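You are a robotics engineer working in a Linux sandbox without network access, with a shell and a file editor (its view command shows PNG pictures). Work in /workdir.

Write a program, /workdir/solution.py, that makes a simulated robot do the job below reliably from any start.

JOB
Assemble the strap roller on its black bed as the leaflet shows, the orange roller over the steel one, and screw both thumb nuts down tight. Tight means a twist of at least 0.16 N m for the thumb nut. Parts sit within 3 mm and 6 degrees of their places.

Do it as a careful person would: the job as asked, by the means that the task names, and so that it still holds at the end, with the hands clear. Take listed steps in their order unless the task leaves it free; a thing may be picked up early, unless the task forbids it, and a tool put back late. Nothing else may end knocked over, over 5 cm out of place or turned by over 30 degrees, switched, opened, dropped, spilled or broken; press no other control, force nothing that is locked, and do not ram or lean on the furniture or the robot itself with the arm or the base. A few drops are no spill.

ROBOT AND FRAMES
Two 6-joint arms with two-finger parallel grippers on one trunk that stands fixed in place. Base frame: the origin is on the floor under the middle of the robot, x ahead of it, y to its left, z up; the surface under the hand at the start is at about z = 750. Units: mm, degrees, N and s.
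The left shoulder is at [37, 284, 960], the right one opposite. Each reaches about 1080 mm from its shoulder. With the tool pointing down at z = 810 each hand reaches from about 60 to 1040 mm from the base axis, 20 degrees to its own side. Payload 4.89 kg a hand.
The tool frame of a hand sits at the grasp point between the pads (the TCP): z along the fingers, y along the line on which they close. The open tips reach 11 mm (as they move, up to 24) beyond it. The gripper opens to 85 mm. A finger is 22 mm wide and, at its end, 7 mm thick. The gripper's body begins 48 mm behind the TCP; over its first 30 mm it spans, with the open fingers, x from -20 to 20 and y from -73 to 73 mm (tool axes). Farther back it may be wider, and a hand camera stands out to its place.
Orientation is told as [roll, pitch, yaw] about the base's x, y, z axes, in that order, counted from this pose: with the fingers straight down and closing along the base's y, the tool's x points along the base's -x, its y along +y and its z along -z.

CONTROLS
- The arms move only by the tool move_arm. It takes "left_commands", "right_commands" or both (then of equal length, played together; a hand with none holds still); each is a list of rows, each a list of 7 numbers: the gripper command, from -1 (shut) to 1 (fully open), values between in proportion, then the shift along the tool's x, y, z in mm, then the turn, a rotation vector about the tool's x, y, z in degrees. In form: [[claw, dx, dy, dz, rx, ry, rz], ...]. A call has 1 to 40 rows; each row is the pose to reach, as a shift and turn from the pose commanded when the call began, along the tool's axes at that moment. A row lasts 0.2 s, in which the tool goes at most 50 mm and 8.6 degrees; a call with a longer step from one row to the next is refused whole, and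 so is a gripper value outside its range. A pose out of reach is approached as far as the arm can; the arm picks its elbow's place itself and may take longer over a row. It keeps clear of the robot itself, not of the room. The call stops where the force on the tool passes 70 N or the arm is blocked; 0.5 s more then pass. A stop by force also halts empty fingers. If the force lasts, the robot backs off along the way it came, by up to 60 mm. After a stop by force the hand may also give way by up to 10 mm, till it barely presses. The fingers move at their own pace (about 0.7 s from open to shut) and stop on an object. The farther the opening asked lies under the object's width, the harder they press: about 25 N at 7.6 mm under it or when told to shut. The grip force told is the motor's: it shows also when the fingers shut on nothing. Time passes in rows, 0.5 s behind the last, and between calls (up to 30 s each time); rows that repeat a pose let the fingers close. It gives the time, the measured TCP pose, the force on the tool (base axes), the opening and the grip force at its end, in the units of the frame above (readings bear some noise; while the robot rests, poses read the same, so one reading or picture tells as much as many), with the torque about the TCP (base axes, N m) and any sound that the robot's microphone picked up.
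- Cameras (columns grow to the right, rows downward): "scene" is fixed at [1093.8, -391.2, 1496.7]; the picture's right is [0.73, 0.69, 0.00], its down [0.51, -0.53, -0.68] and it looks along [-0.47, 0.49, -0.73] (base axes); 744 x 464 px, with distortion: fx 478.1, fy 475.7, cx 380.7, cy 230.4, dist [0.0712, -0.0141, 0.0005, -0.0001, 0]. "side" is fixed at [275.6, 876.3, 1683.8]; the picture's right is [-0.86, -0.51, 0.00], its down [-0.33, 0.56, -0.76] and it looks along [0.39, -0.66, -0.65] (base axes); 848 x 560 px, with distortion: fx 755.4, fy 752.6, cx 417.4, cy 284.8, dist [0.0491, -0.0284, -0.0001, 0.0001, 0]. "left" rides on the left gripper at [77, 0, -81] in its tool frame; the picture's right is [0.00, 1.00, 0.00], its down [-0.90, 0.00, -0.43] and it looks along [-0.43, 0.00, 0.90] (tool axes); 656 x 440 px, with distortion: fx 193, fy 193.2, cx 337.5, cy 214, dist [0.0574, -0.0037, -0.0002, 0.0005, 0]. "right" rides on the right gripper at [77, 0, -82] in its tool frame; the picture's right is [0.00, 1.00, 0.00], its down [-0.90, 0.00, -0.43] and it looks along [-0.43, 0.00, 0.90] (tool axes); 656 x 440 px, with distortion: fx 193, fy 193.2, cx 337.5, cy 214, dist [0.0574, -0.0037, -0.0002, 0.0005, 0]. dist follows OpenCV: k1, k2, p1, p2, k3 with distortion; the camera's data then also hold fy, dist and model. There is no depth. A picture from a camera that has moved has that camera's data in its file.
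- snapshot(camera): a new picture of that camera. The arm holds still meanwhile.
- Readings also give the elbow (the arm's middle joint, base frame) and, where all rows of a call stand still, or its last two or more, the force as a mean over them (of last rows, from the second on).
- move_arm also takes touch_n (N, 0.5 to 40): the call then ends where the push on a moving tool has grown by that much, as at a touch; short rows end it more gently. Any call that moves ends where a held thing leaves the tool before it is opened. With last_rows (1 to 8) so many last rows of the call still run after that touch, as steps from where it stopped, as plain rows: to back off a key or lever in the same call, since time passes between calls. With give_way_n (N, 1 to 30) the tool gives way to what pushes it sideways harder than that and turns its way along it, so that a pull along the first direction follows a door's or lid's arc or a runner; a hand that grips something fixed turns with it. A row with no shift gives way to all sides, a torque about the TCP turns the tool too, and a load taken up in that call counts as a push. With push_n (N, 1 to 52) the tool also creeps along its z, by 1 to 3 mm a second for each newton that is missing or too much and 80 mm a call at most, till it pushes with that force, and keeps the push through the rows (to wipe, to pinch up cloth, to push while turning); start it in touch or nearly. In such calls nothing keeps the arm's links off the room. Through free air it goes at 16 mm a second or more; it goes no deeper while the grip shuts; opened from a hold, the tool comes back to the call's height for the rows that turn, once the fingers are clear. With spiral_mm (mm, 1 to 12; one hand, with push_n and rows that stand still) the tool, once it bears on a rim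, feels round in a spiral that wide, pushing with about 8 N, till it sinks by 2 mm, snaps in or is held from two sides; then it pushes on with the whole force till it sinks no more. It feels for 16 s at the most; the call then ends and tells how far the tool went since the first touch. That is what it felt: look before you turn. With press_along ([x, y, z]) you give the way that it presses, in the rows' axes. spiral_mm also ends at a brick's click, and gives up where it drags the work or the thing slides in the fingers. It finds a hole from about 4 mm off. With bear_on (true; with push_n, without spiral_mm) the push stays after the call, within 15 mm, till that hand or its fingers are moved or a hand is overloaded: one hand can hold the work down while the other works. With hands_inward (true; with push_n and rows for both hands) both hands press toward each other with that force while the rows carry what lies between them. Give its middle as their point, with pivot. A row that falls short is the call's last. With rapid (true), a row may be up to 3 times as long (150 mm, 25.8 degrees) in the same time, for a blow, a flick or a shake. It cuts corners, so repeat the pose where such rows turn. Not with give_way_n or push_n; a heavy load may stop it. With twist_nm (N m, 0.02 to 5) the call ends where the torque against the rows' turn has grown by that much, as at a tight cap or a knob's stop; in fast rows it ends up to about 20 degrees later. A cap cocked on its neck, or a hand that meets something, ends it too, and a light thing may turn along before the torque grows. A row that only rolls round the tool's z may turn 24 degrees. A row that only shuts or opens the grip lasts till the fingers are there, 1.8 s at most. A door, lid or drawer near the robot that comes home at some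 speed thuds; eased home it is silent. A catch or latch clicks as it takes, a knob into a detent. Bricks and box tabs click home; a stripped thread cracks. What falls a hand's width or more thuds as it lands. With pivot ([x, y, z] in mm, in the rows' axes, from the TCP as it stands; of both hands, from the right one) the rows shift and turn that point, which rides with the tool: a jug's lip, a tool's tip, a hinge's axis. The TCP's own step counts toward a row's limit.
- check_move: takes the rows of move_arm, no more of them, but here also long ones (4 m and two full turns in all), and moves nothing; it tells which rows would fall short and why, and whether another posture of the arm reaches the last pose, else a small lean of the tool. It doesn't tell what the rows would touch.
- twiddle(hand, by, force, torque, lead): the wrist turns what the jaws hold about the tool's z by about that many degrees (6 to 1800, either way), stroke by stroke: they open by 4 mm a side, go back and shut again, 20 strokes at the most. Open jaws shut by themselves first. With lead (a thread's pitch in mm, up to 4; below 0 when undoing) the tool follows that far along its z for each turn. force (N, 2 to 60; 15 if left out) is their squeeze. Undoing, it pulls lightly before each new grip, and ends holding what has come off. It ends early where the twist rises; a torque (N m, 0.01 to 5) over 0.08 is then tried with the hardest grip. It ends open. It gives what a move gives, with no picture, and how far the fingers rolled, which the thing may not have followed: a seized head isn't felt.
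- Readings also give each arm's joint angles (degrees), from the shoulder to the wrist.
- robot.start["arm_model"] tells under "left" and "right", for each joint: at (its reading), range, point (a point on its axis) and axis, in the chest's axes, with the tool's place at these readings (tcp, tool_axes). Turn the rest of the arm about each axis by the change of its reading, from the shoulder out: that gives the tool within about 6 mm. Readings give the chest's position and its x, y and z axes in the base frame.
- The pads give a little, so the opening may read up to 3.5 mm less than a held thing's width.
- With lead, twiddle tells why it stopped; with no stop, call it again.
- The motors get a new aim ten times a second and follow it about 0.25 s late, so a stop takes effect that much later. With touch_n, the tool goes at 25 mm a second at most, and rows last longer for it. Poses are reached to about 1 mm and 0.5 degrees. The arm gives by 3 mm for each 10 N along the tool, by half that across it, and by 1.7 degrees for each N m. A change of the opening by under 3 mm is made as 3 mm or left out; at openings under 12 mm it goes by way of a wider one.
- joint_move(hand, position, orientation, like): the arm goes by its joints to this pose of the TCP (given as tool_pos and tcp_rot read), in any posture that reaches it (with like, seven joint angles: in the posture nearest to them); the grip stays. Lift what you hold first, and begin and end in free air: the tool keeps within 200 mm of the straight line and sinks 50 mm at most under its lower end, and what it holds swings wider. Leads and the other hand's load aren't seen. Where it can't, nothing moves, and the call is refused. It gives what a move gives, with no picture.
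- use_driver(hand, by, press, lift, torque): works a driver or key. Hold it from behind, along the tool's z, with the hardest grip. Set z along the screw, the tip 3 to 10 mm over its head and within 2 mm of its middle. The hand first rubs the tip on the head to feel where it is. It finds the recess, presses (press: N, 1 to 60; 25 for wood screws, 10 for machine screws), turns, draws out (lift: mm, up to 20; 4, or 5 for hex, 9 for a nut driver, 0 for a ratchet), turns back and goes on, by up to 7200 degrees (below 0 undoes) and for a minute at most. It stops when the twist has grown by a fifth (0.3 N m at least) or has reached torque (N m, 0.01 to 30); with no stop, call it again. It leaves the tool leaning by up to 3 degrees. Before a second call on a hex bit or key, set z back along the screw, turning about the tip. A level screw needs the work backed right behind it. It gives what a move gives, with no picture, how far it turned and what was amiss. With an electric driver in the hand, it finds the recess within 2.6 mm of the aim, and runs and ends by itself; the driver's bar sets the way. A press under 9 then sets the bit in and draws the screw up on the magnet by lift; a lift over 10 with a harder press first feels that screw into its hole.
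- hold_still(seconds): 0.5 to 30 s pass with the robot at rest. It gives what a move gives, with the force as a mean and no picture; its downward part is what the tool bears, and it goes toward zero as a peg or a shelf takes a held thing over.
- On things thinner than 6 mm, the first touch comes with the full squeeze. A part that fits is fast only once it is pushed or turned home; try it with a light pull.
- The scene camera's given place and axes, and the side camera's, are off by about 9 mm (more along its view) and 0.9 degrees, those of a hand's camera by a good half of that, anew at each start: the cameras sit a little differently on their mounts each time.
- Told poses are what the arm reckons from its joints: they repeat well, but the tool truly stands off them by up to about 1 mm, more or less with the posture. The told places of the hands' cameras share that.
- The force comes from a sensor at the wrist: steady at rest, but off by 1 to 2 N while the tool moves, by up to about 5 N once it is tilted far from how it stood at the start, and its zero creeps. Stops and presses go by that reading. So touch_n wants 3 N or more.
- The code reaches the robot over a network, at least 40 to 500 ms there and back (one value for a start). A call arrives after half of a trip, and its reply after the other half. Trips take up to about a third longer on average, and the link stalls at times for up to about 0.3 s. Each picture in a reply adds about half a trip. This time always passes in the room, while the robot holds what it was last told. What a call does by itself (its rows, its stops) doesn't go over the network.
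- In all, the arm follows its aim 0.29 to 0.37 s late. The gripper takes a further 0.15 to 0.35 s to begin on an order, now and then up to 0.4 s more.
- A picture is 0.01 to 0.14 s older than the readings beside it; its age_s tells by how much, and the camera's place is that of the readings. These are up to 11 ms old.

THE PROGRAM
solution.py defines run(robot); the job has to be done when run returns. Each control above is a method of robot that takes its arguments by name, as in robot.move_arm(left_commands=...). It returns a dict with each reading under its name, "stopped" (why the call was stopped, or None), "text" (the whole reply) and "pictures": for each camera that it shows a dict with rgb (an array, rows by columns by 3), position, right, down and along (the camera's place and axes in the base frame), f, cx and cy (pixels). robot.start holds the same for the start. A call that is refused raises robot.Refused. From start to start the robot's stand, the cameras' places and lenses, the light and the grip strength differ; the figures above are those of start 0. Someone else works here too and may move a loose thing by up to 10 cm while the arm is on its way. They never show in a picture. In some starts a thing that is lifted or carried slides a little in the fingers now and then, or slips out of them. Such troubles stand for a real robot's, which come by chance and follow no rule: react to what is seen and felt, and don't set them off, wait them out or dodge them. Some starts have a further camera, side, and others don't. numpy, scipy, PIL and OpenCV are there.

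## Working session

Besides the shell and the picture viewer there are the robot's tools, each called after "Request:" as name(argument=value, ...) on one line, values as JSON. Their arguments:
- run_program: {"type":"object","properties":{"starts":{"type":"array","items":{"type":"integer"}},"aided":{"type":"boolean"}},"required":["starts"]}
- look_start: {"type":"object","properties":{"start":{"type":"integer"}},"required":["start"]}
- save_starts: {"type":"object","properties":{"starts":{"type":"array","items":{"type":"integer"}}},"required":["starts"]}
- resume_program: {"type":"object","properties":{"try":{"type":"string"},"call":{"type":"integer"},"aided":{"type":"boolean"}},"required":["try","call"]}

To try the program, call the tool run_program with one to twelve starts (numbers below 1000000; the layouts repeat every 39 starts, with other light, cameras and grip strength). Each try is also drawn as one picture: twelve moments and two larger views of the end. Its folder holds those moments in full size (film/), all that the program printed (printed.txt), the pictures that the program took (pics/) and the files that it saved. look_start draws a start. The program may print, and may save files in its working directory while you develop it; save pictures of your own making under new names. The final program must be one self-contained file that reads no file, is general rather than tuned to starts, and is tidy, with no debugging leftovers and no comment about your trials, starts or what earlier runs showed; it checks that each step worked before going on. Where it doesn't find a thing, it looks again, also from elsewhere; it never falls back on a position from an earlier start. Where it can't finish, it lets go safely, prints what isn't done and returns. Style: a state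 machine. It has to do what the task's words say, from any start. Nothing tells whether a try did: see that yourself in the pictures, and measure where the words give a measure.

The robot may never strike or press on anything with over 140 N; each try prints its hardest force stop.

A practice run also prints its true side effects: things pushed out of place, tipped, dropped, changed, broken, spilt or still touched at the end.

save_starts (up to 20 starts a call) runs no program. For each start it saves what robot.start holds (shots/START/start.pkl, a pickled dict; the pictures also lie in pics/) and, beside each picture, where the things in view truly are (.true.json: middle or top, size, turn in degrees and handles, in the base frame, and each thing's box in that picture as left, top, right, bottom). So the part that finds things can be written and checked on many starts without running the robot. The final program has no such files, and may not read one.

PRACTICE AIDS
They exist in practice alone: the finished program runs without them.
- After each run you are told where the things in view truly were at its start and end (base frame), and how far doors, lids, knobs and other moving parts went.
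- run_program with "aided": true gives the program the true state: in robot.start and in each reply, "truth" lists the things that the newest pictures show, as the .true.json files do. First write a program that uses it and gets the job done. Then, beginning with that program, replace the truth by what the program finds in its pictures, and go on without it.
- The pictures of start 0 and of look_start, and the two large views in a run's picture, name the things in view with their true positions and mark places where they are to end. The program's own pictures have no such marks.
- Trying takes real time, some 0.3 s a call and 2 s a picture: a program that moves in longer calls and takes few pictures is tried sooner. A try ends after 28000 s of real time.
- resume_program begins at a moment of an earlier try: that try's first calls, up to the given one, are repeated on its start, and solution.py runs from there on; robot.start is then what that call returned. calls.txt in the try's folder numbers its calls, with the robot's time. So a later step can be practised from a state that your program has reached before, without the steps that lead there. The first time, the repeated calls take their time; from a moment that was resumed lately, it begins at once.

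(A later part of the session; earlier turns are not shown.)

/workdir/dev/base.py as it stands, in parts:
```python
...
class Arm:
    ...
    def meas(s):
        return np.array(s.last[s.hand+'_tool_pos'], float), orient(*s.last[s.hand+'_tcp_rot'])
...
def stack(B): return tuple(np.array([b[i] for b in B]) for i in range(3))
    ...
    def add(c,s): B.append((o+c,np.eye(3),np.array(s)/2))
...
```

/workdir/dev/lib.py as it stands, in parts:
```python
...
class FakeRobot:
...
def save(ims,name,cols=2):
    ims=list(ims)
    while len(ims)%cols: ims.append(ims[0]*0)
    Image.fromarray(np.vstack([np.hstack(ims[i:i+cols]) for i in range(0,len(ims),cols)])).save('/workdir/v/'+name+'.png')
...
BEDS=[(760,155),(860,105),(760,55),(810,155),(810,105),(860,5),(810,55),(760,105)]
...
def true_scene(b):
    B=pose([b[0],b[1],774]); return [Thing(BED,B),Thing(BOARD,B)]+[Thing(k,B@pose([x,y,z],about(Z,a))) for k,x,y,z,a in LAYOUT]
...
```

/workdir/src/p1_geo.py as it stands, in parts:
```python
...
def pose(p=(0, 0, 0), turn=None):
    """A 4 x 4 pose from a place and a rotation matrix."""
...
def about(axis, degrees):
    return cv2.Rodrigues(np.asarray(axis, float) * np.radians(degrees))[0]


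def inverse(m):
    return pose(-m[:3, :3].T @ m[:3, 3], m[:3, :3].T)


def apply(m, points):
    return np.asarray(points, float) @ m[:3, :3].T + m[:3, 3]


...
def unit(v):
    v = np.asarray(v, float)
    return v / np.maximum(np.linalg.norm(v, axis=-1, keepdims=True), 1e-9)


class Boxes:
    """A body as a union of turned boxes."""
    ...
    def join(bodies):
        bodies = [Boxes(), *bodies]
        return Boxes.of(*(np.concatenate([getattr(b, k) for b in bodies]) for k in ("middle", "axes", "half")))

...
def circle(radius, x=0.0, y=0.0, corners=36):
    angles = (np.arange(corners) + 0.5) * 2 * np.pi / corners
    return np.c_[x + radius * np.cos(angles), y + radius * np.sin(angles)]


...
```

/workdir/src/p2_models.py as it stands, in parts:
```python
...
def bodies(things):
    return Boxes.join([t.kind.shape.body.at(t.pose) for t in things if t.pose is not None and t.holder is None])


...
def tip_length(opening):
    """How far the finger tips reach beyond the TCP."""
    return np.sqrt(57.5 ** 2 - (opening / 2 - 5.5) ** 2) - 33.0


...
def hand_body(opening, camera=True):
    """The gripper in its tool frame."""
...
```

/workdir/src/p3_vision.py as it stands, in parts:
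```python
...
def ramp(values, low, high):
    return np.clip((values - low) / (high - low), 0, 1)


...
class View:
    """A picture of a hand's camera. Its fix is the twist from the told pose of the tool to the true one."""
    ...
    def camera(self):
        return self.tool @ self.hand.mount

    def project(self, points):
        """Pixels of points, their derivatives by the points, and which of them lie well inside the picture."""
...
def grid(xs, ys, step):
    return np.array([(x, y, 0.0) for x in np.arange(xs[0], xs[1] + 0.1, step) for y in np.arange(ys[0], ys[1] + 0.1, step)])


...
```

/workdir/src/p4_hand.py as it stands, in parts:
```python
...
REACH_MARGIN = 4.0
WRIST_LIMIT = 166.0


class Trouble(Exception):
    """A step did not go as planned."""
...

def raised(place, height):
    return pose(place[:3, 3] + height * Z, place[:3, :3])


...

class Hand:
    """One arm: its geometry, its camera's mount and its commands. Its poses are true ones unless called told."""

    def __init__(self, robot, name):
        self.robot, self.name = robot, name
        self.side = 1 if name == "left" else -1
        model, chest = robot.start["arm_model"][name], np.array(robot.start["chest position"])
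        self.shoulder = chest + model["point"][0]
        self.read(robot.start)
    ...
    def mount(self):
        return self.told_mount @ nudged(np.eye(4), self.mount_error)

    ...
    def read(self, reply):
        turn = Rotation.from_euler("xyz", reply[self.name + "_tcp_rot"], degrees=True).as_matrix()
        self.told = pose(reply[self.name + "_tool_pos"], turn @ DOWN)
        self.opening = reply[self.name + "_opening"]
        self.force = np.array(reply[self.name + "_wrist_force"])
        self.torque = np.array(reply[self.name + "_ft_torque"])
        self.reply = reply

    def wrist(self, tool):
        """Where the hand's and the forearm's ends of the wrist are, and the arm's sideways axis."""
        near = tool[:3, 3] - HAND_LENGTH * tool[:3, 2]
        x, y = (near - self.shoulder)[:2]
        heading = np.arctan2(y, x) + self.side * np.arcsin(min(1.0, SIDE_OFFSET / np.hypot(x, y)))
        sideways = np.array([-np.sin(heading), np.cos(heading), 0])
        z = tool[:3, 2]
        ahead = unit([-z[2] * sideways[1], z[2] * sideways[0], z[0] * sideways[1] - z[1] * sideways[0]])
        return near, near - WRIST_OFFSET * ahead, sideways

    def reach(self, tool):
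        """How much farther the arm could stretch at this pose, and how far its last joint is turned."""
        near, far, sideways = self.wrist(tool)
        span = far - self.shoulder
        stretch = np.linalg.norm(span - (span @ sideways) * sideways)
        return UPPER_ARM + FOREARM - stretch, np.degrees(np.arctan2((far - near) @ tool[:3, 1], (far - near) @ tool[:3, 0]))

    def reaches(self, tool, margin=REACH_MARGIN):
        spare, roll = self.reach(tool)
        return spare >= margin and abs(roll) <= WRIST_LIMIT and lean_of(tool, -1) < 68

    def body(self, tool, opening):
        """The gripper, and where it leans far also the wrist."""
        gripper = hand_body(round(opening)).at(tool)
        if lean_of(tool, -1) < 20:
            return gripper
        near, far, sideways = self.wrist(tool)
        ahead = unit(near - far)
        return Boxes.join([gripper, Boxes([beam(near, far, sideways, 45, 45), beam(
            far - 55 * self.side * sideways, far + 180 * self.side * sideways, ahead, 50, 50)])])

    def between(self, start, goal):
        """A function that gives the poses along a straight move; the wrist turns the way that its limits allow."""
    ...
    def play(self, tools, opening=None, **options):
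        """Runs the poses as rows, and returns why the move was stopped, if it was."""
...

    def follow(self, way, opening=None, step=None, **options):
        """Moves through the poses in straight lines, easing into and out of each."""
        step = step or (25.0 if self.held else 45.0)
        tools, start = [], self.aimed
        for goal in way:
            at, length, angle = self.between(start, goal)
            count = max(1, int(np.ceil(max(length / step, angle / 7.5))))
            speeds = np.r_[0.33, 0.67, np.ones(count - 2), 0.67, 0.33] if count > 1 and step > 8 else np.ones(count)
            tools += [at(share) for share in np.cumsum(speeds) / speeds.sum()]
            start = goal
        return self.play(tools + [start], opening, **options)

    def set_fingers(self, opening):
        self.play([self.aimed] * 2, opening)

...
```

```bash
cd /workdir; python3 - <<'E'
import re
s=open('src/p4_hand.py').read()
a=s.index('def raised(place'); b=s.index('class Hand:')
s=s[:a]+'''def shifted(place, shift):
    place = place.copy()
    place[..., :3, 3] += shift
    return place


def raised(place, height):
    return shifted(place, np.multiply.outer(height, Z))


def backed(tool, distance):
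    return tool @ pose(-distance * Z)


def lean_of(place, up=1):
    """The angle between a pose's z and the vertical."""
    return np.degrees(np.arccos(np.clip(up * place[..., 2, 2], -1, 1)))


'''+s[b:]
a=s.index('    def wrist(self'); b=s.index('    def body(self')
s=s[:a]+'''    def wrist(self, tool):
        """Where the hand's and the forearm's ends of the wrist are, and the arm's sideways axis."""
        near = tool[..., :3, 3] - HAND_LENGTH * tool[..., :3, 2]
        x, y, _ = np.moveaxis(near - self.shoulder, -1, 0)
        heading = np.arctan2(y, x) + self.side * np.arcsin(np.minimum(1.0, SIDE_OFFSET / np.hypot(x, y)))
        sideways = np.stack([-np.sin(heading), np.cos(heading), 0 * heading], -1)
        return near, near - WRIST_OFFSET * unit(np.cross(tool[..., :3, 2], sideways)), sideways

    def reach(self, tool):
        """How much farther the arm could stretch at this pose, and how far its last joint is turned."""
        near, far, sideways = self.wrist(tool)
        span = far - self.shoulder
        stretch = np.sqrt((span ** 2).sum(-1) - (span * sideways).sum(-1) ** 2)
        x, y = (((far - near) * tool[..., :3, k]).sum(-1) for k in (0, 1))
        return UPPER_ARM + FOREARM - stretch, np.degrees(np.arctan2(y, x))

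    def reaches(self, tool, margin=REACH_MARGIN):
        spare, roll = self.reach(tool)
        return (spare >= margin) & (np.abs(roll) <= WRIST_LIMIT) & (lean_of(tool, -1) < LEAN_LIMIT)

    def inward(self, tool):
        return unit((self.shoulder - self.wrist(tool)[1]) * [1, 1, 0])

    def within_reach(self, tool):
        """The pose, drawn toward the shoulder as far as the arm's length demands."""
        for _ in range(3):
            tool = shifted(tool, self.inward(tool) * max(0.0, REACH_MARGIN - self.reach(tool)[0]))
        return tool

'''+s[b:]
a=s.index('    def follow(self'); b=s.index('    def set_fingers')
s=s[:a]+'''    def follow(self, way, step=None, opening=None, **options):
        """Moves through the poses in straight lines, by a step in each row, and slower at the ends and corners."""
        way, step = [self.aimed, *way], step or (22.0 if self.held else 42.0)
        legs = [self.between(start, goal) for start, goal in zip(way, way[1:])]
        marks = np.cumsum([0] + [max(length / step, angle / 6.8, 1e-3) for _, length, angle in legs])
        headings = unit(np.diff([tool[:3, 3] for tool in way], axis=0))
        corners = marks[np.r_[True, (headings[1:] * headings[:-1]).sum(1) < 0.6, True]]
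        tools, done = [], 0.0
        while done < marks[-1]:
            done = min(marks[-1], done + min(1.0, max(0.35, 6 / step) + 0.5 * np.abs(corners - done).min()))
            leg = np.searchsorted(marks, done) - 1
            tools.append(legs[leg][0]((done - marks[leg]) / (marks[leg + 1] - marks[leg])))
        return self.play(tools, opening, **options)

'''+s[b:]
s=s.replace('WRIST_LIMIT = 166.0\n','WRIST_LIMIT = 166.0\nLEAN_LIMIT = 65.0\n')
open('src/p4_hand.py','w').write(s)
E
cat > src/p5_plan.py <<'E'


# ---------------------------------------------------------------- planning

APPROACH = 55.0      # the fingers come and go along this much of the tool's axis
LIFT = 25.0          # a part leaves its rest, and comes to it, along this much of the vertical
SLACK = 14.0         # how much wider than a part the fingers open
RELAY_COST = 6.0
SIGNS = np.array(list(product((1, -1), repeat=3)))


@dataclass(eq=False)
class Transfer:
    """One pick and place. The grip is the tool's pose in the part's frame; the target is its seat or a rest."""
    hand: Hand
    grip: np.ndarray
    width: float
    source: np.ndarray
    target: np.ndarray
    to_seat: bool
    cost: float


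def corners_of(body):
    return (body.middle[:, None] + (SIGNS * body.half[:, None]) @ body.axes.transpose(0, 2, 1)).reshape(-1, 3)


@lru_cache(maxsize=None)
def grips_for(kind):
    """The ways to hold a part: (tool's pose in the part's frame, width, cost)."""
    grips = []
    for rank, (axis, width, points, passes) in enumerate(kind.jaws):
        angles = np.r_[np.arange(0, 360, 7.5), -3, 3]
        for (i, point), (j, past), angle, sign in product(enumerate(points), enumerate(passes), angles, (1, -1)):
            z = about(axis, angle) @ (X if axis[2] else -Z)
            tool = pose(point + z * (past - tip_length(width)), np.column_stack([np.cross(sign * axis, z), sign * axis, z]))
            if hand_body(width + 4).at(tool).gap(kind.shape.body, 2.0) > 1:
                grips.append((tool, width, 1.2 * rank + 0.8 * min(i, 1) + 0.8 * j))
    return grips


def way_out(hand, tool):
    return [hand.within_reach(backed(tool, distance)) for distance in (APPROACH / 2, APPROACH)]


def clearance(hand, tool, width, lift, obstacles):
    """The least room around the hand as it comes and goes, with and without the part. Room below counts for more."""
    stations = [(tool, width + SLACK), *((raised(tool, height), width) for height in np.linspace(0, lift, 3)),
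                *((place, width + SLACK) for place in way_out(hand, tool))]
    return min(hand.body(raised(place, 3.0), opening).gap(obstacles, 10.0) for place, opening in stations)


def tightness_cost(gap):
    return np.where(gap < 4, np.inf, 1.5 * ramp(gap, 9, 4))


def posture_costs(hand, places, lifts, tools):
    """What each grip at each place costs the arm in lean, turn and stretch."""
    costs = np.full((len(places), len(tools)), np.inf)
    rows, columns = np.nonzero(-places[:, 2, :3] @ tools[:, :3, 2].T > np.cos(np.radians(LEAN_LIMIT)))
    poses = places[rows] @ tools[columns]
    spare, roll = hand.reach(poses)
    spare = np.minimum(spare, hand.reach(raised(poses, lifts[rows]))[0])
    cost = (lean_of(poses, -1) / 22) ** 2 + (roll / 120) ** 2 + 1.5 * ramp(spare, 30, 0) ** 2
    costs[rows, columns] = np.where((spare < REACH_MARGIN) | (np.abs(roll) > WRIST_LIMIT - 8), np.inf, cost)
    return costs


def resting_places(kind, board, obstacles, near):
    """Poses on a few free spots of the board, near the given points, where a part can be set down and taken anew."""
    spots = apply(board, grid(np.add(BOARD_X, (25, -25)), np.add(BOARD_Y, (25, -25)), 12))
    room = np.array([Boxes([(spot + 70 * Z, LEVEL, (0, 0, 65))]).gap(obstacles, 55.0) for spot in spots - 0 * Z])
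    above = Boxes.of(*(values[corners_of(obstacles)[:, 2].reshape(-1, 8).max(1) > board[2, 3] + 2]
                       for values in (obstacles.middle, obstacles.axes, obstacles.half)))
    room = np.array([Boxes([(spot + 30 * Z, LEVEL, (0, 0, 30))]).gap(above, 50.0) for spot in spots])
    merit = room - 0.06 * sum(np.linalg.norm(spots - point, axis=1) for point in near) - 0.1 * spots[:, 0]
    places, taken = [], []
    for spot in spots[np.argsort(-merit)]:
        if len(taken) < 6 and all(np.linalg.norm(spot - other) > 40 for other in taken):
            taken.append(spot)
            for (turn, height, _), heading in product(kind.rests, range(0, 360, 30)):
                place = pose(spot + height * Z, about(Z, heading) @ board[:3, :3] @ turn)
                body = kind.shape.body.at(place)
                x, y, z = apply(inverse(board), corners_of(body)).T
                inside = BOARD_X[0] < x.min() and x.max() < BOARD_X[1] and BOARD_Y[0] < y.min() and y.max() < BOARD_Y[1]
                if inside and z.min() < 1 and body.gap(above, 10.0) > 8:
                    places.append(place)
    return places


def cheapest_chain(costs, first, sources, rests, seats):
    """The cheapest (place, grip) pairs that lead from a source over up to two rests to a seat, and their cost."""
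    reached = first if first is not None else costs[sources].min(0)
    history, best = [], (np.inf, 0, 0)
    for relays in range(3 if len(rests) else 1):
        total = reached + costs[seats].min(0)
        best = min(best, (total.min(), relays, total.argmin()))
        if relays == 2 or not len(rests) or best[0] < reached.min() + RELAY_COST:
            break
        put = reached + costs[rests]
        taken = put.min(1)[:, None] + costs[rests] + RELAY_COST
        history.append((put.argmin(1), taken.argmin(0)))
        reached = taken.min(0)
    cost, relays, grip = best
    chain = [(seats[costs[seats, grip].argmin()], grip)]
    for put_with, taken_from in reversed(history[:relays]):
        rest = taken_from[grip]
        chain += [(rests[rest], grip), (rests[rest], put_with[rest])]
        grip = put_with[rest]
    if first is None:
        chain.append((sources[costs[sources, grip].argmin()], grip))
    return cost, chain[::-1]


def plan_transfer(part, step, seat, hands, board, obstacles, lift=LIFT):
    """The first transfer of the best way to get the part to its seat, from where it lies or is held. None if none."""
    kind, place = part.kind, part.place()
    alike = [pose(turn=turn) for turn in kind.alike]
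    groups = [[place @ turn for turn in alike], resting_places(kind, board, obstacles, (place[:3, 3], seat[:3, 3])),
              [seat @ turn for turn in alike]]
    places = np.array([p for group in groups for p in group])
    sources, rests, seats = np.split(np.arange(len(places)), np.cumsum([len(group) for group in groups])[:2])
    lifts = np.repeat([lift, LIFT, step.entry + 8], [len(group) for group in groups])
    grips = [(hand, *grip) for hand in hands for grip in grips_for(kind)]
    if part.holder:
        grips.append((part.holder, inverse(part.pose), round(part.holder.opening), 0.0))
    tools = np.array([tool for _, tool, _, _ in grips])
    costs = np.zeros((len(places), len(grips))) + [cost / 2 for *_, cost in grips]
    for hand in hands:
        columns = [k for k, grip in enumerate(grips) if grip[0] is hand]
        costs[:, columns] += posture_costs(hand, places, lifts, tools[columns])
    if kind is NUT:
        leans = lean_of(seat @ tools, -1)
        costs[seats] += np.where(leans < 5, leans, np.inf)
    outlines = np.array([apply(tool, corners_of(hand_body(width))) for _, tool, width, _ in grips], np.float32)
    guessed = np.zeros_like(costs)
    for row in rests:
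        up = places[row, 2, :3]
        guessed[row] = tightness_cost((outlines @ up.astype(np.float32)).min(1) - (kind.shape.points @ up).min() + 3)
    first = np.r_[np.full(len(grips) - 1, np.inf), 0.0] if part.holder else None
    total, checked = costs + guessed, set()
    for _ in range(3000):
        cost, chain = cheapest_chain(total, first, sources, rests, seats)
        if cost == np.inf:
            return None
        if checked.issuperset(chain):
            hand, tool, width, _ = grips[chain[0][1]]
            source, target = (place, chain[0][0]) if part.holder else (places[chain[0][0]], chain[1][0])
            return Transfer(hand, tool, width, source, places[target], target in seats, cost)
        for row, column in set(chain) - checked:
            hand, tool, width, _ = grips[column]
            gap = clearance(hand, places[row] @ tool, width, lifts[row], obstacles)
            total[row, column] = costs[row, column] + tightness_cost(gap)
            checked.add((row, column))
    return None


def hump(values):
    """The least profile above the values that rises once and falls once, a little wider than they are."""
    wide = np.maximum.reduce([values, np.r_[values[1:], values[-1]], np.r_[values[0], values[:-1]]])
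    return np.minimum(np.maximum.accumulate(wide), np.maximum.accumulate(wide[::-1])[::-1])


def plan_route(hand, goal, opening, obstacles):
    """Poses that lead to the goal over the obstacles and within reach; a part in the fingers stays low."""
    start, part = hand.aimed, hand.held
    at, length, angle = hand.between(start, goal)
    line = np.array([at(share) for share in np.linspace(0, 1, 2 + int(max(length / 15, angle / 8)))])
    inward = hand.inward(line)
    lowest = min(start[2, 3], goal[2, 3])
    heights = np.full(len(line), lowest) if part else line[:, 2, 3].copy()
    draws, room = np.zeros(len(line)), 12.0 if part else 18.0

    @lru_cache(maxsize=None)
    def fault(k, height, draw):
        tool = shifted(line[k], (height - line[k, 2, 3]) * Z + draw * inward[k])
        if hand.reach(tool)[0] < REACH_MARGIN - 0.5:
            return 0.0, 6.0
        body = Boxes.join([hand.body(tool, opening)] + ([part.kind.shape.body.at(part.place(tool))] if part else []))
        return 8.0 * (body.gap(obstacles, room) < room), 0.0

    for _ in range(80):
        way = list(zip(range(len(line)), hump(heights), hump(draws)))
        faults = np.array([fault(*station) for station in way])
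        if not faults.any():
            return [shifted(line[k], (height - line[k, 2, 3]) * Z + draw * inward[k]) for k, height, draw in way] + [goal]
        heights = np.where(faults[:, 0], hump(heights) + faults[:, 0], heights)
        draws = np.where(faults[:, 1], hump(draws) + faults[:, 1], draws)
    raise Trouble("no free way leads there")


def vantage(hand, point, distance, heading, tilt, obstacles):
    """A free pose, as near to the wish as the arm allows, from which the hand's camera sees the point; or None."""
    axis = np.cross(unit((point - hand.shoulder) * [1, 1, 0]), Z)
    for lean, farther in sorted(product(range(0, 50, 4), range(0, 160, 20)), key=lambda wish: wish[0] * 4 + wish[1]):
        turn = about(axis, lean) @ about(Z, heading) @ about(Y, -tilt) @ DOWN
        tool = pose(point - turn @ apply(hand.mount, (distance + farther) * unit([0, -0.12, 1])), turn)
        if hand.reaches(tool, 10.0) and hand.body(tool, FULL_OPENING).gap(obstacles) > 22:
            return tool
    return None
E
python3 - <<'E'
s=open('/workdir/src/p5_plan.py').read()
s=s.replace("    room = np.array([Boxes([(spot + 70 * Z, LEVEL, (0, 0, 65))]).gap(obstacles, 55.0) for spot in spots - 0 * Z])\n","")
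open('/workdir/src/p5_plan.py','w').write(s)
E
cat > dev/t2.py <<'E'
exec(open('/workdir/dev/lib.py').read())
R=FakeRobot(pickle.load(open('/workdir/shots/18/start.pkl','rb'))); H=[Hand(R,n) for n in('left','right')]
for b in (BEDS if len(sys.argv)<2 else [BEDS[int(a)] for a in sys.argv[1:]]):
    S=true_scene(b); B=S[0].pose; print('==',b)
    for step,part in zip(STEPS,S[2:]):
        seat=B@step.seat
        for n in range(4):
            t0=time.time(); obs=bodies([t for t in S if t is not part])
            tr=plan_transfer(part,step,seat,H,B,obs)
            if tr is None: print(step.name,'NONE'); part.pose=seat; break
            h=tr.hand; a,c=tr.source@tr.grip,tr.target@tr.grip; ent=step.entry+8 if tr.to_seat else LIFT
            t1=time.time()
            h.aim=raised(a,LIFT); part.holder=h; h.held=part; part.pose=inverse(tr.grip)
            way=plan_route(h,h.within_reach(raised(c,ent+12)),tr.width,obs)
            part.holder=h.held=None; part.pose=tr.target
            print(f"{step.name:19s}{h.name:6s}w{tr.width:.0f} cost {tr.cost:4.1f} lean {lean_of(a,-1):3.0f} {lean_of(c,-1):3.0f} roll {h.reach(a)[1]:4.0f} {h.reach(c)[1]:4.0f} spare {h.reach(raised(a,LIFT))[0]:3.0f} {h.reach(raised(c,ent))[0]:3.0f} gap {clearance(h,a,tr.width,LIFT,obs):4.1f} {clearance(h,c,tr.width,ent,obs):4.1f} tip",np.round(apply(tr.grip,Z*tip_length(tr.width))),'' if tr.to_seat else np.round(tr.target[:3,3]-B[:3,3]),f"top {max(w[2,3] for w in way)-way[-1][2,3]:.0f} t {t1-t0:.1f} {time.time()-t1:.1f}")
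            if tr.to_seat: break
E
python3 dev/t2.py 0 1 5
```

```text
== (760, 155)
left cheek         left  w42 cost  1.1 lean   3   3 roll  -90  -83 spare 156 125 gap 10.0  8.8 tip [ 0. -3.  6.]  top 0 t 0.3 0.0
right cheek        left  w42 cost  0.5 lean   0   0 roll   19  -76 spare  73  96 gap 10.0  8.7 tip [ 0. -4.  6.]  top 0 t 0.2 0.1
steel roller NONE
orange roller      left  w30 cost  0.8 lean   6   0 roll  -64  -80 spare  38 142 gap  9.7 10.0 tip [ 0.  0. 10.]  top 39 t 0.2 0.1
left pressure pad NONE
right pressure pad NONE
bridge bar         left  w24 cost  1.0 lean   0   0 roll  -61  -80 spare  97 130 gap  8.0 10.0 tip [ 0.  0. -9.]  top 0 t 0.2 0.1
left thumb nut     right w29 cost  7.7 lean   0   0 roll    7  -24 spare 124 135 gap 10.0 10.0 tip [ 0.  0. -2.] [ -50. -136.    8.] top 4 t 0.1 0.0
left thumb nut     left  w29 cost  0.8 lean   0   0 roll   -8    6 spare 156 145 gap 10.0 10.0 tip [ 0.  0. -2.]  top 0 t 0.1 0.1
right thumb nut    right w29 cost  1.3 lean   0   0 roll   11    3 spare 140  13 gap 10.0  9.0 tip [ 0.  0. -2.]  top 0 t 0.1 0.1
strap guide NONE
== (860, 105)
left cheek         left  w42 cost  1.1 lean   0   0 roll  -88  -81 spare  52  25 gap 10.0  8.7 tip [ 0. -4.  6.]  top 0 t 0.2 0.0
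right cheek        right w34 cost  7.4 lean  30  30 roll   80  -22 spare  34  60 gap 10.0  4.8 tip [-4.  0. 13.]  top 0 t 0.3 0.1
steel roller NONE
orange roller      right w30 cost  2.6 lean   3  18 roll   80   65 spare  75  15 gap 10.0  9.3 tip [ 0. -0. -6.]  top 40 t 0.6 0.1
left pressure pad NONE
right pressure pad NONE
bridge bar         left  w24 cost  2.5 lean   7   7 roll  -63  -80 spare   8  35 gap  6.6 10.0 tip [ 0. -1.  9.]  top 0 t 0.1 0.1
left thumb nut     right w29 cost  7.7 lean   0   0 roll   11  -18 spare  40  74 gap 10.0 10.0 tip [ 0.  0. -2.] [ -50. -136.    8.] top 4 t 0.1 0.0
left thumb nut     left  w29 cost  0.8 lean   0   0 roll   -8    8 spare  44  39 gap 10.0 10.0 tip [ 0.  0. -2.]  top 0 t 0.1 0.1
right thumb nut    right w29 cost 11.3 lean   0   0 roll   15  -18 spare  52  74 gap 10.0 10.0 tip [ 0.  0. -2.] [ -50. -136.    8.] top 4 t 0.1 0.0
right thumb nut    left  w29 cost  4.4 lean   3   3 roll   -8  -14 spare  58  11 gap  9.4  9.0 tip [ 0. -0. -1.]  top 0 t 0.1 0.1
strap guide NONE
== (860, 5)
left cheek         left  w42 cost  2.3 lean  15  15 roll  -85  -78 spare  46  18 gap 10.0  8.2 tip [ 0. -8.  6.]  top 0 t 0.2 0.0
right cheek        right w34 cost  7.5 lean  30  30 roll   88  -16 spare  58 111 gap 10.0  4.8 tip [-4.  0. 13.]  top 0 t 0.3 0.1
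steel roller NONE
orange roller      right w30 cost  1.2 lean   7   7 roll   87   71 spare  75  20 gap  9.1  9.8 tip [  0.  -1. -10.]  top 39 t 0.2 0.1
left pressure pad NONE
right pressure pad NONE
bridge bar         right w24 cost  3.4 lean  15  15 roll   92   74 spare 167  10 gap 10.0 10.0 tip [ 0. -1. -4.]  top 0 t 0.2 0.1
left thumb nut     right w29 cost  9.6 lean   8   8 roll  -13    1 spare  90  15 gap  8.6  8.6 tip [ 0. -1. -1.] [-50. 140.   8.] top 124 t 0.1 0.1
left thumb nut     left  w29 cost  1.8 lean   0   0 roll   10   15 spare 120   5 gap 10.0 10.0 tip [ 0.  0. -2.]  top 0 t 0.1 0.1
right thumb nut    right w29 cost  4.2 lean   3   3 roll   -8   15 spare  75  16 gap  9.4  9.0 tip [ 0. -0. -1.]  top 0 t 0.1 0.1
strap guide NONE
```

```bash
cd /workdir; cat > dev/t3.py <<'E'
exec(open('/workdir/dev/lib.py').read())
R=FakeRobot(pickle.load(open('/workdir/shots/18/start.pkl','rb'))); H=[Hand(R,n) for n in('left','right')]
S=true_scene((760,55)); B=S[0].pose
def one(b,i): return Boxes.of(b.middle[i:i+1],b.axes[i:i+1],b.half[i:i+1])
for step,part in zip(STEPS,S[2:]):
    obs=bodies([t for t in S if t is not part]); seat=B@step.seat
    if step.name in('steel roller','left pressure pad','strap guide','right cheek'):
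        print(step.name,len(grips_for(part.kind)))
        for nm,P,lift in(('src',part.pose,LIFT),('seat',seat,step.entry+8)):
            res=[]
            for g,w,c in grips_for(part.kind):
              for al in ([LEVEL] if len(part.kind.alike)<20 else [about(Y,a) for a in range(-30,31,6)]):
                t=P@pose(turn=al)@g
                if lean_of(t,-1)<35 and H[1].reaches(t): res.append((clearance(H[1],t,w,lift,obs),c,t,w,g))
            res.sort(key=lambda r:-r[0]+r[1]*.5+lean_of(r[2],-1)*.02)
            for gap,c,t,w,g in res[:4]:
                out=[]
                for op in (w,w+SLACK):
                    hb=H[1].body(raised(t,3),op)
                    m=min((one(hb,i).gap(one(obs,j),10),i,j) for i in range(len(hb.half)) for j in range(len(obs.half)))
                    out.append((round(m[0],1),m[1],np.round(obs.middle[m[2]]-B[:3,3]).tolist()))
                print(' ',nm,round(gap,1),c,w,np.round(t[:3,2],2),np.round(t[:3,0],2),np.round(apply(g,Z*tip_length(w))),out)
    part.pose=seat
E
python3 dev/t3.py
```

```text
right cheek 796
  src 10.0 0.0 42.0 [ 0.  0. -1.] [1. 0. 0.] [ 0. -4.  6.] [(10, 0, [0.0, 0.0, 12.0]), (10, 0, [0.0, 0.0, 12.0])]
  src 10.0 0.0 42.0 [ 0.  0. -1.] [-1. -0.  0.] [ 0. -4.  6.] [(10, 0, [0.0, 0.0, 12.0]), (10, 0, [0.0, 0.0, 12.0])]
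  src 10.0 0.0 42.0 [-0.05 -0.   -1.  ] [ 1.    0.   -0.05] [ 0. -5.  6.] [(10, 0, [0.0, 0.0, 12.0]), (10, 0, [0.0, 0.0, 12.0])]
  src 10.0 0.0 42.0 [-0.05 -0.   -1.  ] [-1.   -0.    0.05] [ 0. -5.  6.] [(10, 0, [0.0, 0.0, 12.0]), (10, 0, [0.0, 0.0, 12.0])]
  seat 10.0 0.8 42.0 [ 0.  0. -1.] [-0. -1.  0.] [ 0. -4. 12.] [(10, 0, [0.0, 0.0, 12.0]), (10, 0, [0.0, 0.0, 12.0])]
  seat 10.0 0.8 42.0 [ 0.  0. -1.] [0. 1. 0.] [ 0. -4. 12.] [(10, 0, [0.0, 0.0, 12.0]), (10, 0, [0.0, 0.0, 12.0])]
  seat 10.0 0.0 42.0 [-0.   -0.38 -0.92] [-0.   -0.92  0.38] [0. 1. 7.] [(10, 0, [0.0, 0.0, 12.0]), (10, 0, [0.0, 0.0, 12.0])]
  seat 10.0 0.8 42.0 [ 0.    0.05 -1.  ] [-0.   -1.   -0.05] [ 0. -4. 12.] [(10, 0, [0.0, 0.0, 12.0]), (10, 0, [0.0, 0.0, 12.0])]
steel roller 544
  src -2.9 0.8 30.0 [ 0.5   0.   -0.87] [0. 1. 0.] [ 0.  0. -6.] [(np.float64(-2.9), 13, [-3.0, -235.0, 19.0]), (np.float64(-2.9), 12, [-3.0, -235.0, 19.0])]
  src -2.9 0.8 30.0 [ 0.5   0.   -0.87] [ 0. -1.  0.] [ 0.  0. -6.] [(np.float64(-2.9), 7, [-3.0, -235.0, 19.0]), (np.float64(-2.9), 6, [-3.0, -235.0, 19.0])]
  src -2.9 1.6 30.0 [ 0.5   0.   -0.87] [0. 1. 0.] [ 0. 12. -6.] [(np.float64(-2.9), 13, [-3.0, -235.0, 19.0]), (np.float64(-2.9), 12, [-3.0, -235.0, 19.0])]
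  src -2.9 1.6 30.0 [ 0.5   0.   -0.87] [ 0. -1.  0.] [ 0. 12. -6.] [(np.float64(-2.9), 7, [-3.0, -235.0, 19.0]), (np.float64(-2.9), 6, [-3.0, -235.0, 19.0])]
  seat 10.0 0.8 30.0 [ 0.31 -0.05 -0.95] [ 0.02  1.   -0.05] [ 0. -0. -6.] [(10, 0, [0.0, 0.0, 12.0]), (10, 0, [0.0, 0.0, 12.0])]
  seat 10.0 0.8 30.0 [ 0.31  0.05 -0.95] [ 0.02 -1.   -0.05] [ 0.  0. -6.] [(10, 0, [0.0, 0.0, 12.0]), (10, 0, [0.0, 0.0, 12.0])]
  seat 10.0 0.8 30.0 [ 0.31  0.13 -0.94] [ 0.04 -0.99 -0.12] [ 0.  1. -6.] [(10, 0, [0.0, 0.0, 12.0]), (10, 0, [0.0, 0.0, 12.0])]
  seat 10.0 0.8 30.0 [ 0.31 -0.13 -0.94] [ 0.04  0.99 -0.12] [ 0. -1. -6.] [(10, 0, [0.0, 0.0, 12.0]), (10, 0, [0.0, 0.0, 12.0])]
left pressure pad 800
  src 10.0 0.0 14.0 [ 0.  0. -1.] [0. 1. 0.] [0. 0. 0.] [(10, 0, [0.0, 0.0, 12.0]), (10, 0, [0.0, 0.0, 12.0])]
  src 10.0 0.0 14.0 [ 0.  0. -1.] [ 0. -1.  0.] [0. 0. 0.] [(10, 0, [0.0, 0.0, 12.0]), (10, 0, [0.0, 0.0, 12.0])]
  src 10.0 0.0 14.0 [ 0.    0.05 -1.  ] [0.   1.   0.05] [0. 0. 0.] [(10, 0, [0.0, 0.0, 12.0]), (10, 0, [0.0, 0.0, 12.0])]
  src 10.0 0.0 14.0 [ 0.    0.05 -1.  ] [ 0.   -1.   -0.05] [0. 0. 0.] [(10, 0, [0.0, 0.0, 12.0]), (10, 0, [0.0, 0.0, 12.0])]
  seat 3.0 0.0 14.0 [ 0.  0. -1.] [0. 1. 0.] [0. 0. 0.] [(np.float64(3.0), 9, [12.0, 61.0, 84.0]), (np.float64(6.6), 3, [26.0, 50.0, 61.0])]
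  seat 3.0 0.0 14.0 [ 0.  0. -1.] [ 0. -1.  0.] [0. 0. 0.] [(np.float64(3.0), 3, [12.0, 61.0, 84.0]), (np.float64(6.6), 3, [-2.0, 50.0, 61.0])]
  seat 3.0 0.0 14.0 [ 0.   -0.05 -1.  ] [ 0.    1.   -0.05] [ 0. -0.  0.] [(np.float64(3.0), 3, [12.0, 61.0, 84.0]), (np.float64(6.0), 3, [26.0, 50.0, 61.0])]
  seat 3.0 0.0 14.0 [ 0.   -0.05 -1.  ] [ 0.   -1.    0.05] [ 0. -0.  0.] [(np.float64(3.0), 3, [12.0, 61.0, 84.0]), (np.float64(6.0), 3, [-2.0, 50.0, 61.0])]
strap guide 200
  src 10.0 1.2 26.0 [ 0.  0. -1.] [-1.  0.  0.] [ 0.  0. -6.] [(10, 0, [0.0, 0.0, 12.0]), (10, 0, [0.0, 0.0, 12.0])]
  src 10.0 1.2 26.0 [ 0.05 -0.   -1.  ] [-1.    0.   -0.05] [ 0. -1. -6.] [(10, 0, [0.0, 0.0, 12.0]), (10, 0, [0.0, 0.0, 12.0])]
  src 10.0 1.2 26.0 [-0.05  0.   -1.  ] [-1.    0.    0.05] [ 0.  1. -6.] [(10, 0, [0.0, 0.0, 12.0]), (10, 0, [0.0, 0.0, 12.0])]
  src 10.0 1.2 26.0 [-0.13  0.   -0.99] [-0.99  0.    0.13] [ 0.  1. -6.] [(10, 0, [0.0, 0.0, 12.0]), (10, 0, [0.0, 0.0, 12.0])]
  seat -18.0 1.2 26.0 [ 0.  0. -1.] [0. 1. 0.] [ 0.  0. -6.] [(np.float64(-14.5), 7, [12.0, 0.0, 121.0]), (np.float64(-11.0), 7, [12.0, 0.0, 121.0])]
  seat -18.0 1.2 26.0 [ 0.  0. -1.] [ 0. -1.  0.] [ 0.  0. -6.] [(np.float64(-14.5), 13, [12.0, 0.0, 121.0]), (np.float64(-11.0), 13, [12.0, 0.0, 121.0])]
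  seat -18.8 1.2 26.0 [ 0.   -0.05 -1.  ] [ 0.    1.   -0.05] [ 0. -1. -6.] [(np.float64(-14.7), 7, [12.0, 0.0, 121.0]), (np.float64(-11.2), 7, [12.0, 0.0, 121.0])]
  seat -18.8 1.2 26.0 [ 0.   -0.05 -1.  ] [ 0.   -1.    0.05] [ 0. -1. -6.] [(np.float64(-14.7), 13, [12.0, 0.0, 121.0]), (np.float64(-11.2), 13, [12.0, 0.0, 121.0])]
```

```bash
cd /workdir; cat > dev/t4.py <<'E'
exec(open('/workdir/dev/lib.py').read())
R=FakeRobot(pickle.load(open('/workdir/shots/18/start.pkl','rb'))); H={n:Hand(R,n) for n in('left','right')}
shots=pickle.load(open('/workdir/runs/005_start18/shots.pkl','rb')); P,T,mount,fix=pickle.load(open('/workdir/dev/meas.pkl','rb'))
for n in H: H[n].mount_error=mount[n]
V=[View(H[s[0]],s[2]) for s in shots]; S=true_scene((760,55)); B=S[0].pose
for i,(v,s) in enumerate(zip(V,shots)):
    e=v.camera[:3,3]-B[:3,3]; p,_,ok=v.project(apply(B,[[80,-270,20]]))
    if ok[0] and np.linalg.norm(e-[80,-270,20])<260: print(i,s[0],s[1],np.round(e),np.round(p))
def lines(view,L,scale=5,r=70,c=(80,-270,20)):
    fit([view],S,{})
    im=cv2.resize(np.clip(view.image,0,255).astype(np.uint8),None,fx=scale,fy=scale,interpolation=cv2.INTER_CUBIC)
    for a,b,col in L:
        p,_,ok=view.project(apply(B,np.linspace(a,b,30)))
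        for u in p[ok]: cv2.circle(im,(int((u[0]+.5)*scale),int((u[1]+.5)*scale)),1,col,-1)
    u=view.project(apply(B,[c]))[0][0]; x,y=int(np.clip(u[0],r,656-r)),int(np.clip(u[1],r,440-r))
    return im[(y-r)*scale:(y+r)*scale,(x-r)*scale:(x+r)*scale][::-1,::-1]
L=[((80.5,-285,25),(80.5,-150,25),(255,0,0)),((80.5,-285,25),(153,-285,125),(255,0,0)),((84.5,-400,0),(84.5,-150,0),(0,160,255)),((85,-290,22),(200,-290,22),(0,255,0)),((85,-290,0),(200,-290,0),(0,255,0))]
if len(sys.argv)>1: save([lines(V[int(i)],L) for i in sys.argv[1:]],'a')
E
python3 dev/t4.py
```

```text
21 right chR [ -15. -134.  144.] [[154. 166.]]
22 right chR [  36. -113.  201.] [[325. 270.]]
24 right steel [ -21. -238.  138.] [[294. 179.]]
25 right steel [  46. -211.  214.] [[347. 192.]]
26 right steel [  33. -310.  166.] [[293. 120.]]
27 right rub [ -63. -237.  108.] [[297. 240.]]
28 right rub [ -11. -217.  144.] [[426. 238.]]
29 right rub [ -19. -287.  116.] [[163. 146.]]
30 right rubend [ -86. -192.  146.] [[263. 221.]]
31 right rubend [ -12. -172.  144.] [[398. 281.]]
32 right rubend [ -24. -257.  148.] [[134.  64.]]
33 right bridge [-118. -192.  108.] [[263. 266.]]
34 right bridge [ -64. -172.  146.] [[449. 295.]]
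36 right bridge2 [ -21. -303.  175.] [[374. 316.]]
37 right bridge2 [-117. -302.  109.] [[366. 266.]]
38 right bridge2 [ -62. -286.  112.] [[635. 193.]]
39 right bridge2 [ -71. -352.  114.] [[191. 243.]]
40 right nut [ -23. -333.  134.] [[415. 185.]]
41 right nut [  48. -313.  132.] [[438.  40.]]
42 right nut [  36. -399.  144.] [[337. 220.]]
43 right nut2 [   5. -393.   87.] [[586. 205.]]
45 right nut2 [  43. -436.   96.] [[360. 285.]]
46 right guide [  -5. -382.  156.] [[492. 313.]]
47 right guide [ -82. -383.  107.] [[458. 252.]]
49 right guide [ -43. -423.  112.] [[272. 278.]]
```

```bash
cd /workdir; python3 dev/t4.py 25 26 41 42 >/dev/null
```

```text
(no output)
```

View /workdir/v/a.png

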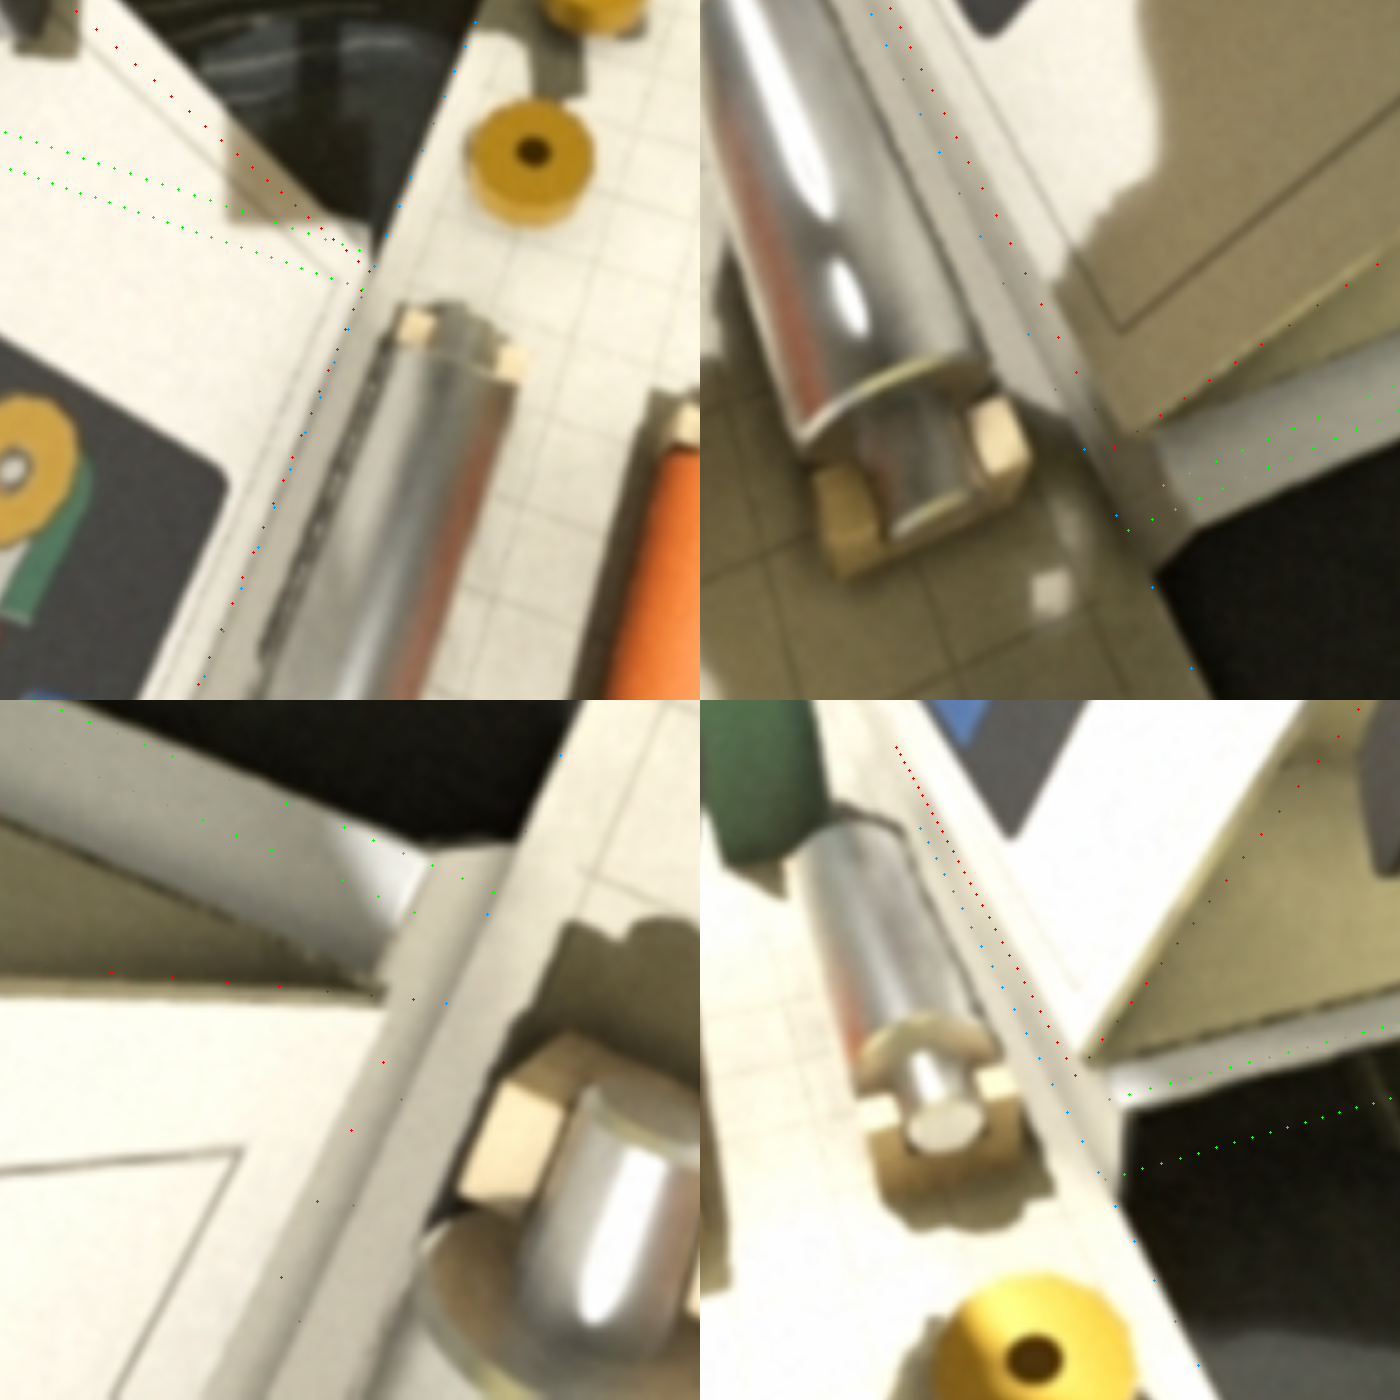

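```bash
cd /workdir; ls runs/005_start18 runs/004_start18 runs/003_start0 | head -60; ls runs/005_start18/pics | head -8; tail -5 runs/005_start18/printed.txt; grep -il leaflet runs/*/*.* 
```

```text
runs/003_start0:
calls.txt
film
film.png
pics
printed.txt
shots.pkl
solution.py

runs/004_start18:
calls.txt
film
film.png
pics
printed.txt
solution.py

runs/005_start18:
calls.txt
film
film.png
pics
printed.txt
shots.pkl
solution.py
000_left.json
000_left.png
000_right.json
000_right.png
000_scene.json
000_scene.png
000_side.json
000_side.png
nut2 90 [-0.1 -0.3 -0.1] t=179.3 p=[837.5, -278.7, 815.8] rot=[-0.1, -19.9, 70.1] F=[0.2, 0.1, 0.0] T=[-0.02, 0.03, 0.0] o=85.1 g=0.1 stop=None
guide 120 [-0.6 -0.2 -0.6] t=182.6 p=[802.6, -325.2, 818.5] rot=[-0.1, 20.2, 0.1] F=[-0.3, 0.3, 0.7] T=[-0.01, -0.08, 0.05] o=85.1 g=0.0 stop=None
guide 85 [ 0.1 -0.3 -0.2] t=185.1 p=[790.0, -325.3, 836.6] rot=[0.0, -24.8, 0.1] F=[0.1, 0.1, -0.1] T=[-0.01, 0.02, -0.03] o=85.1 g=0.2 stop=None
guide 95 [-0.2  0.3 -0.1] t=188.3 p=[752.6, -387.3, 818.3] rot=[-0.2, -0.1, -70.1] F=[-0.2, 0.2, 0.4] T=[0.0, -0.01, 0.03] o=85.1 g=0.1 stop=None
guide 85 [-0.6  0.4 -0.4] t=193.2 p=[750.8, -265.9, 831.1] rot=[0.1, -19.8, 70.0] F=[0.1, -0.3, 0.4] T=[0.01, 0.01, 0.02] o=85.1 g=0.1 stop=None
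```

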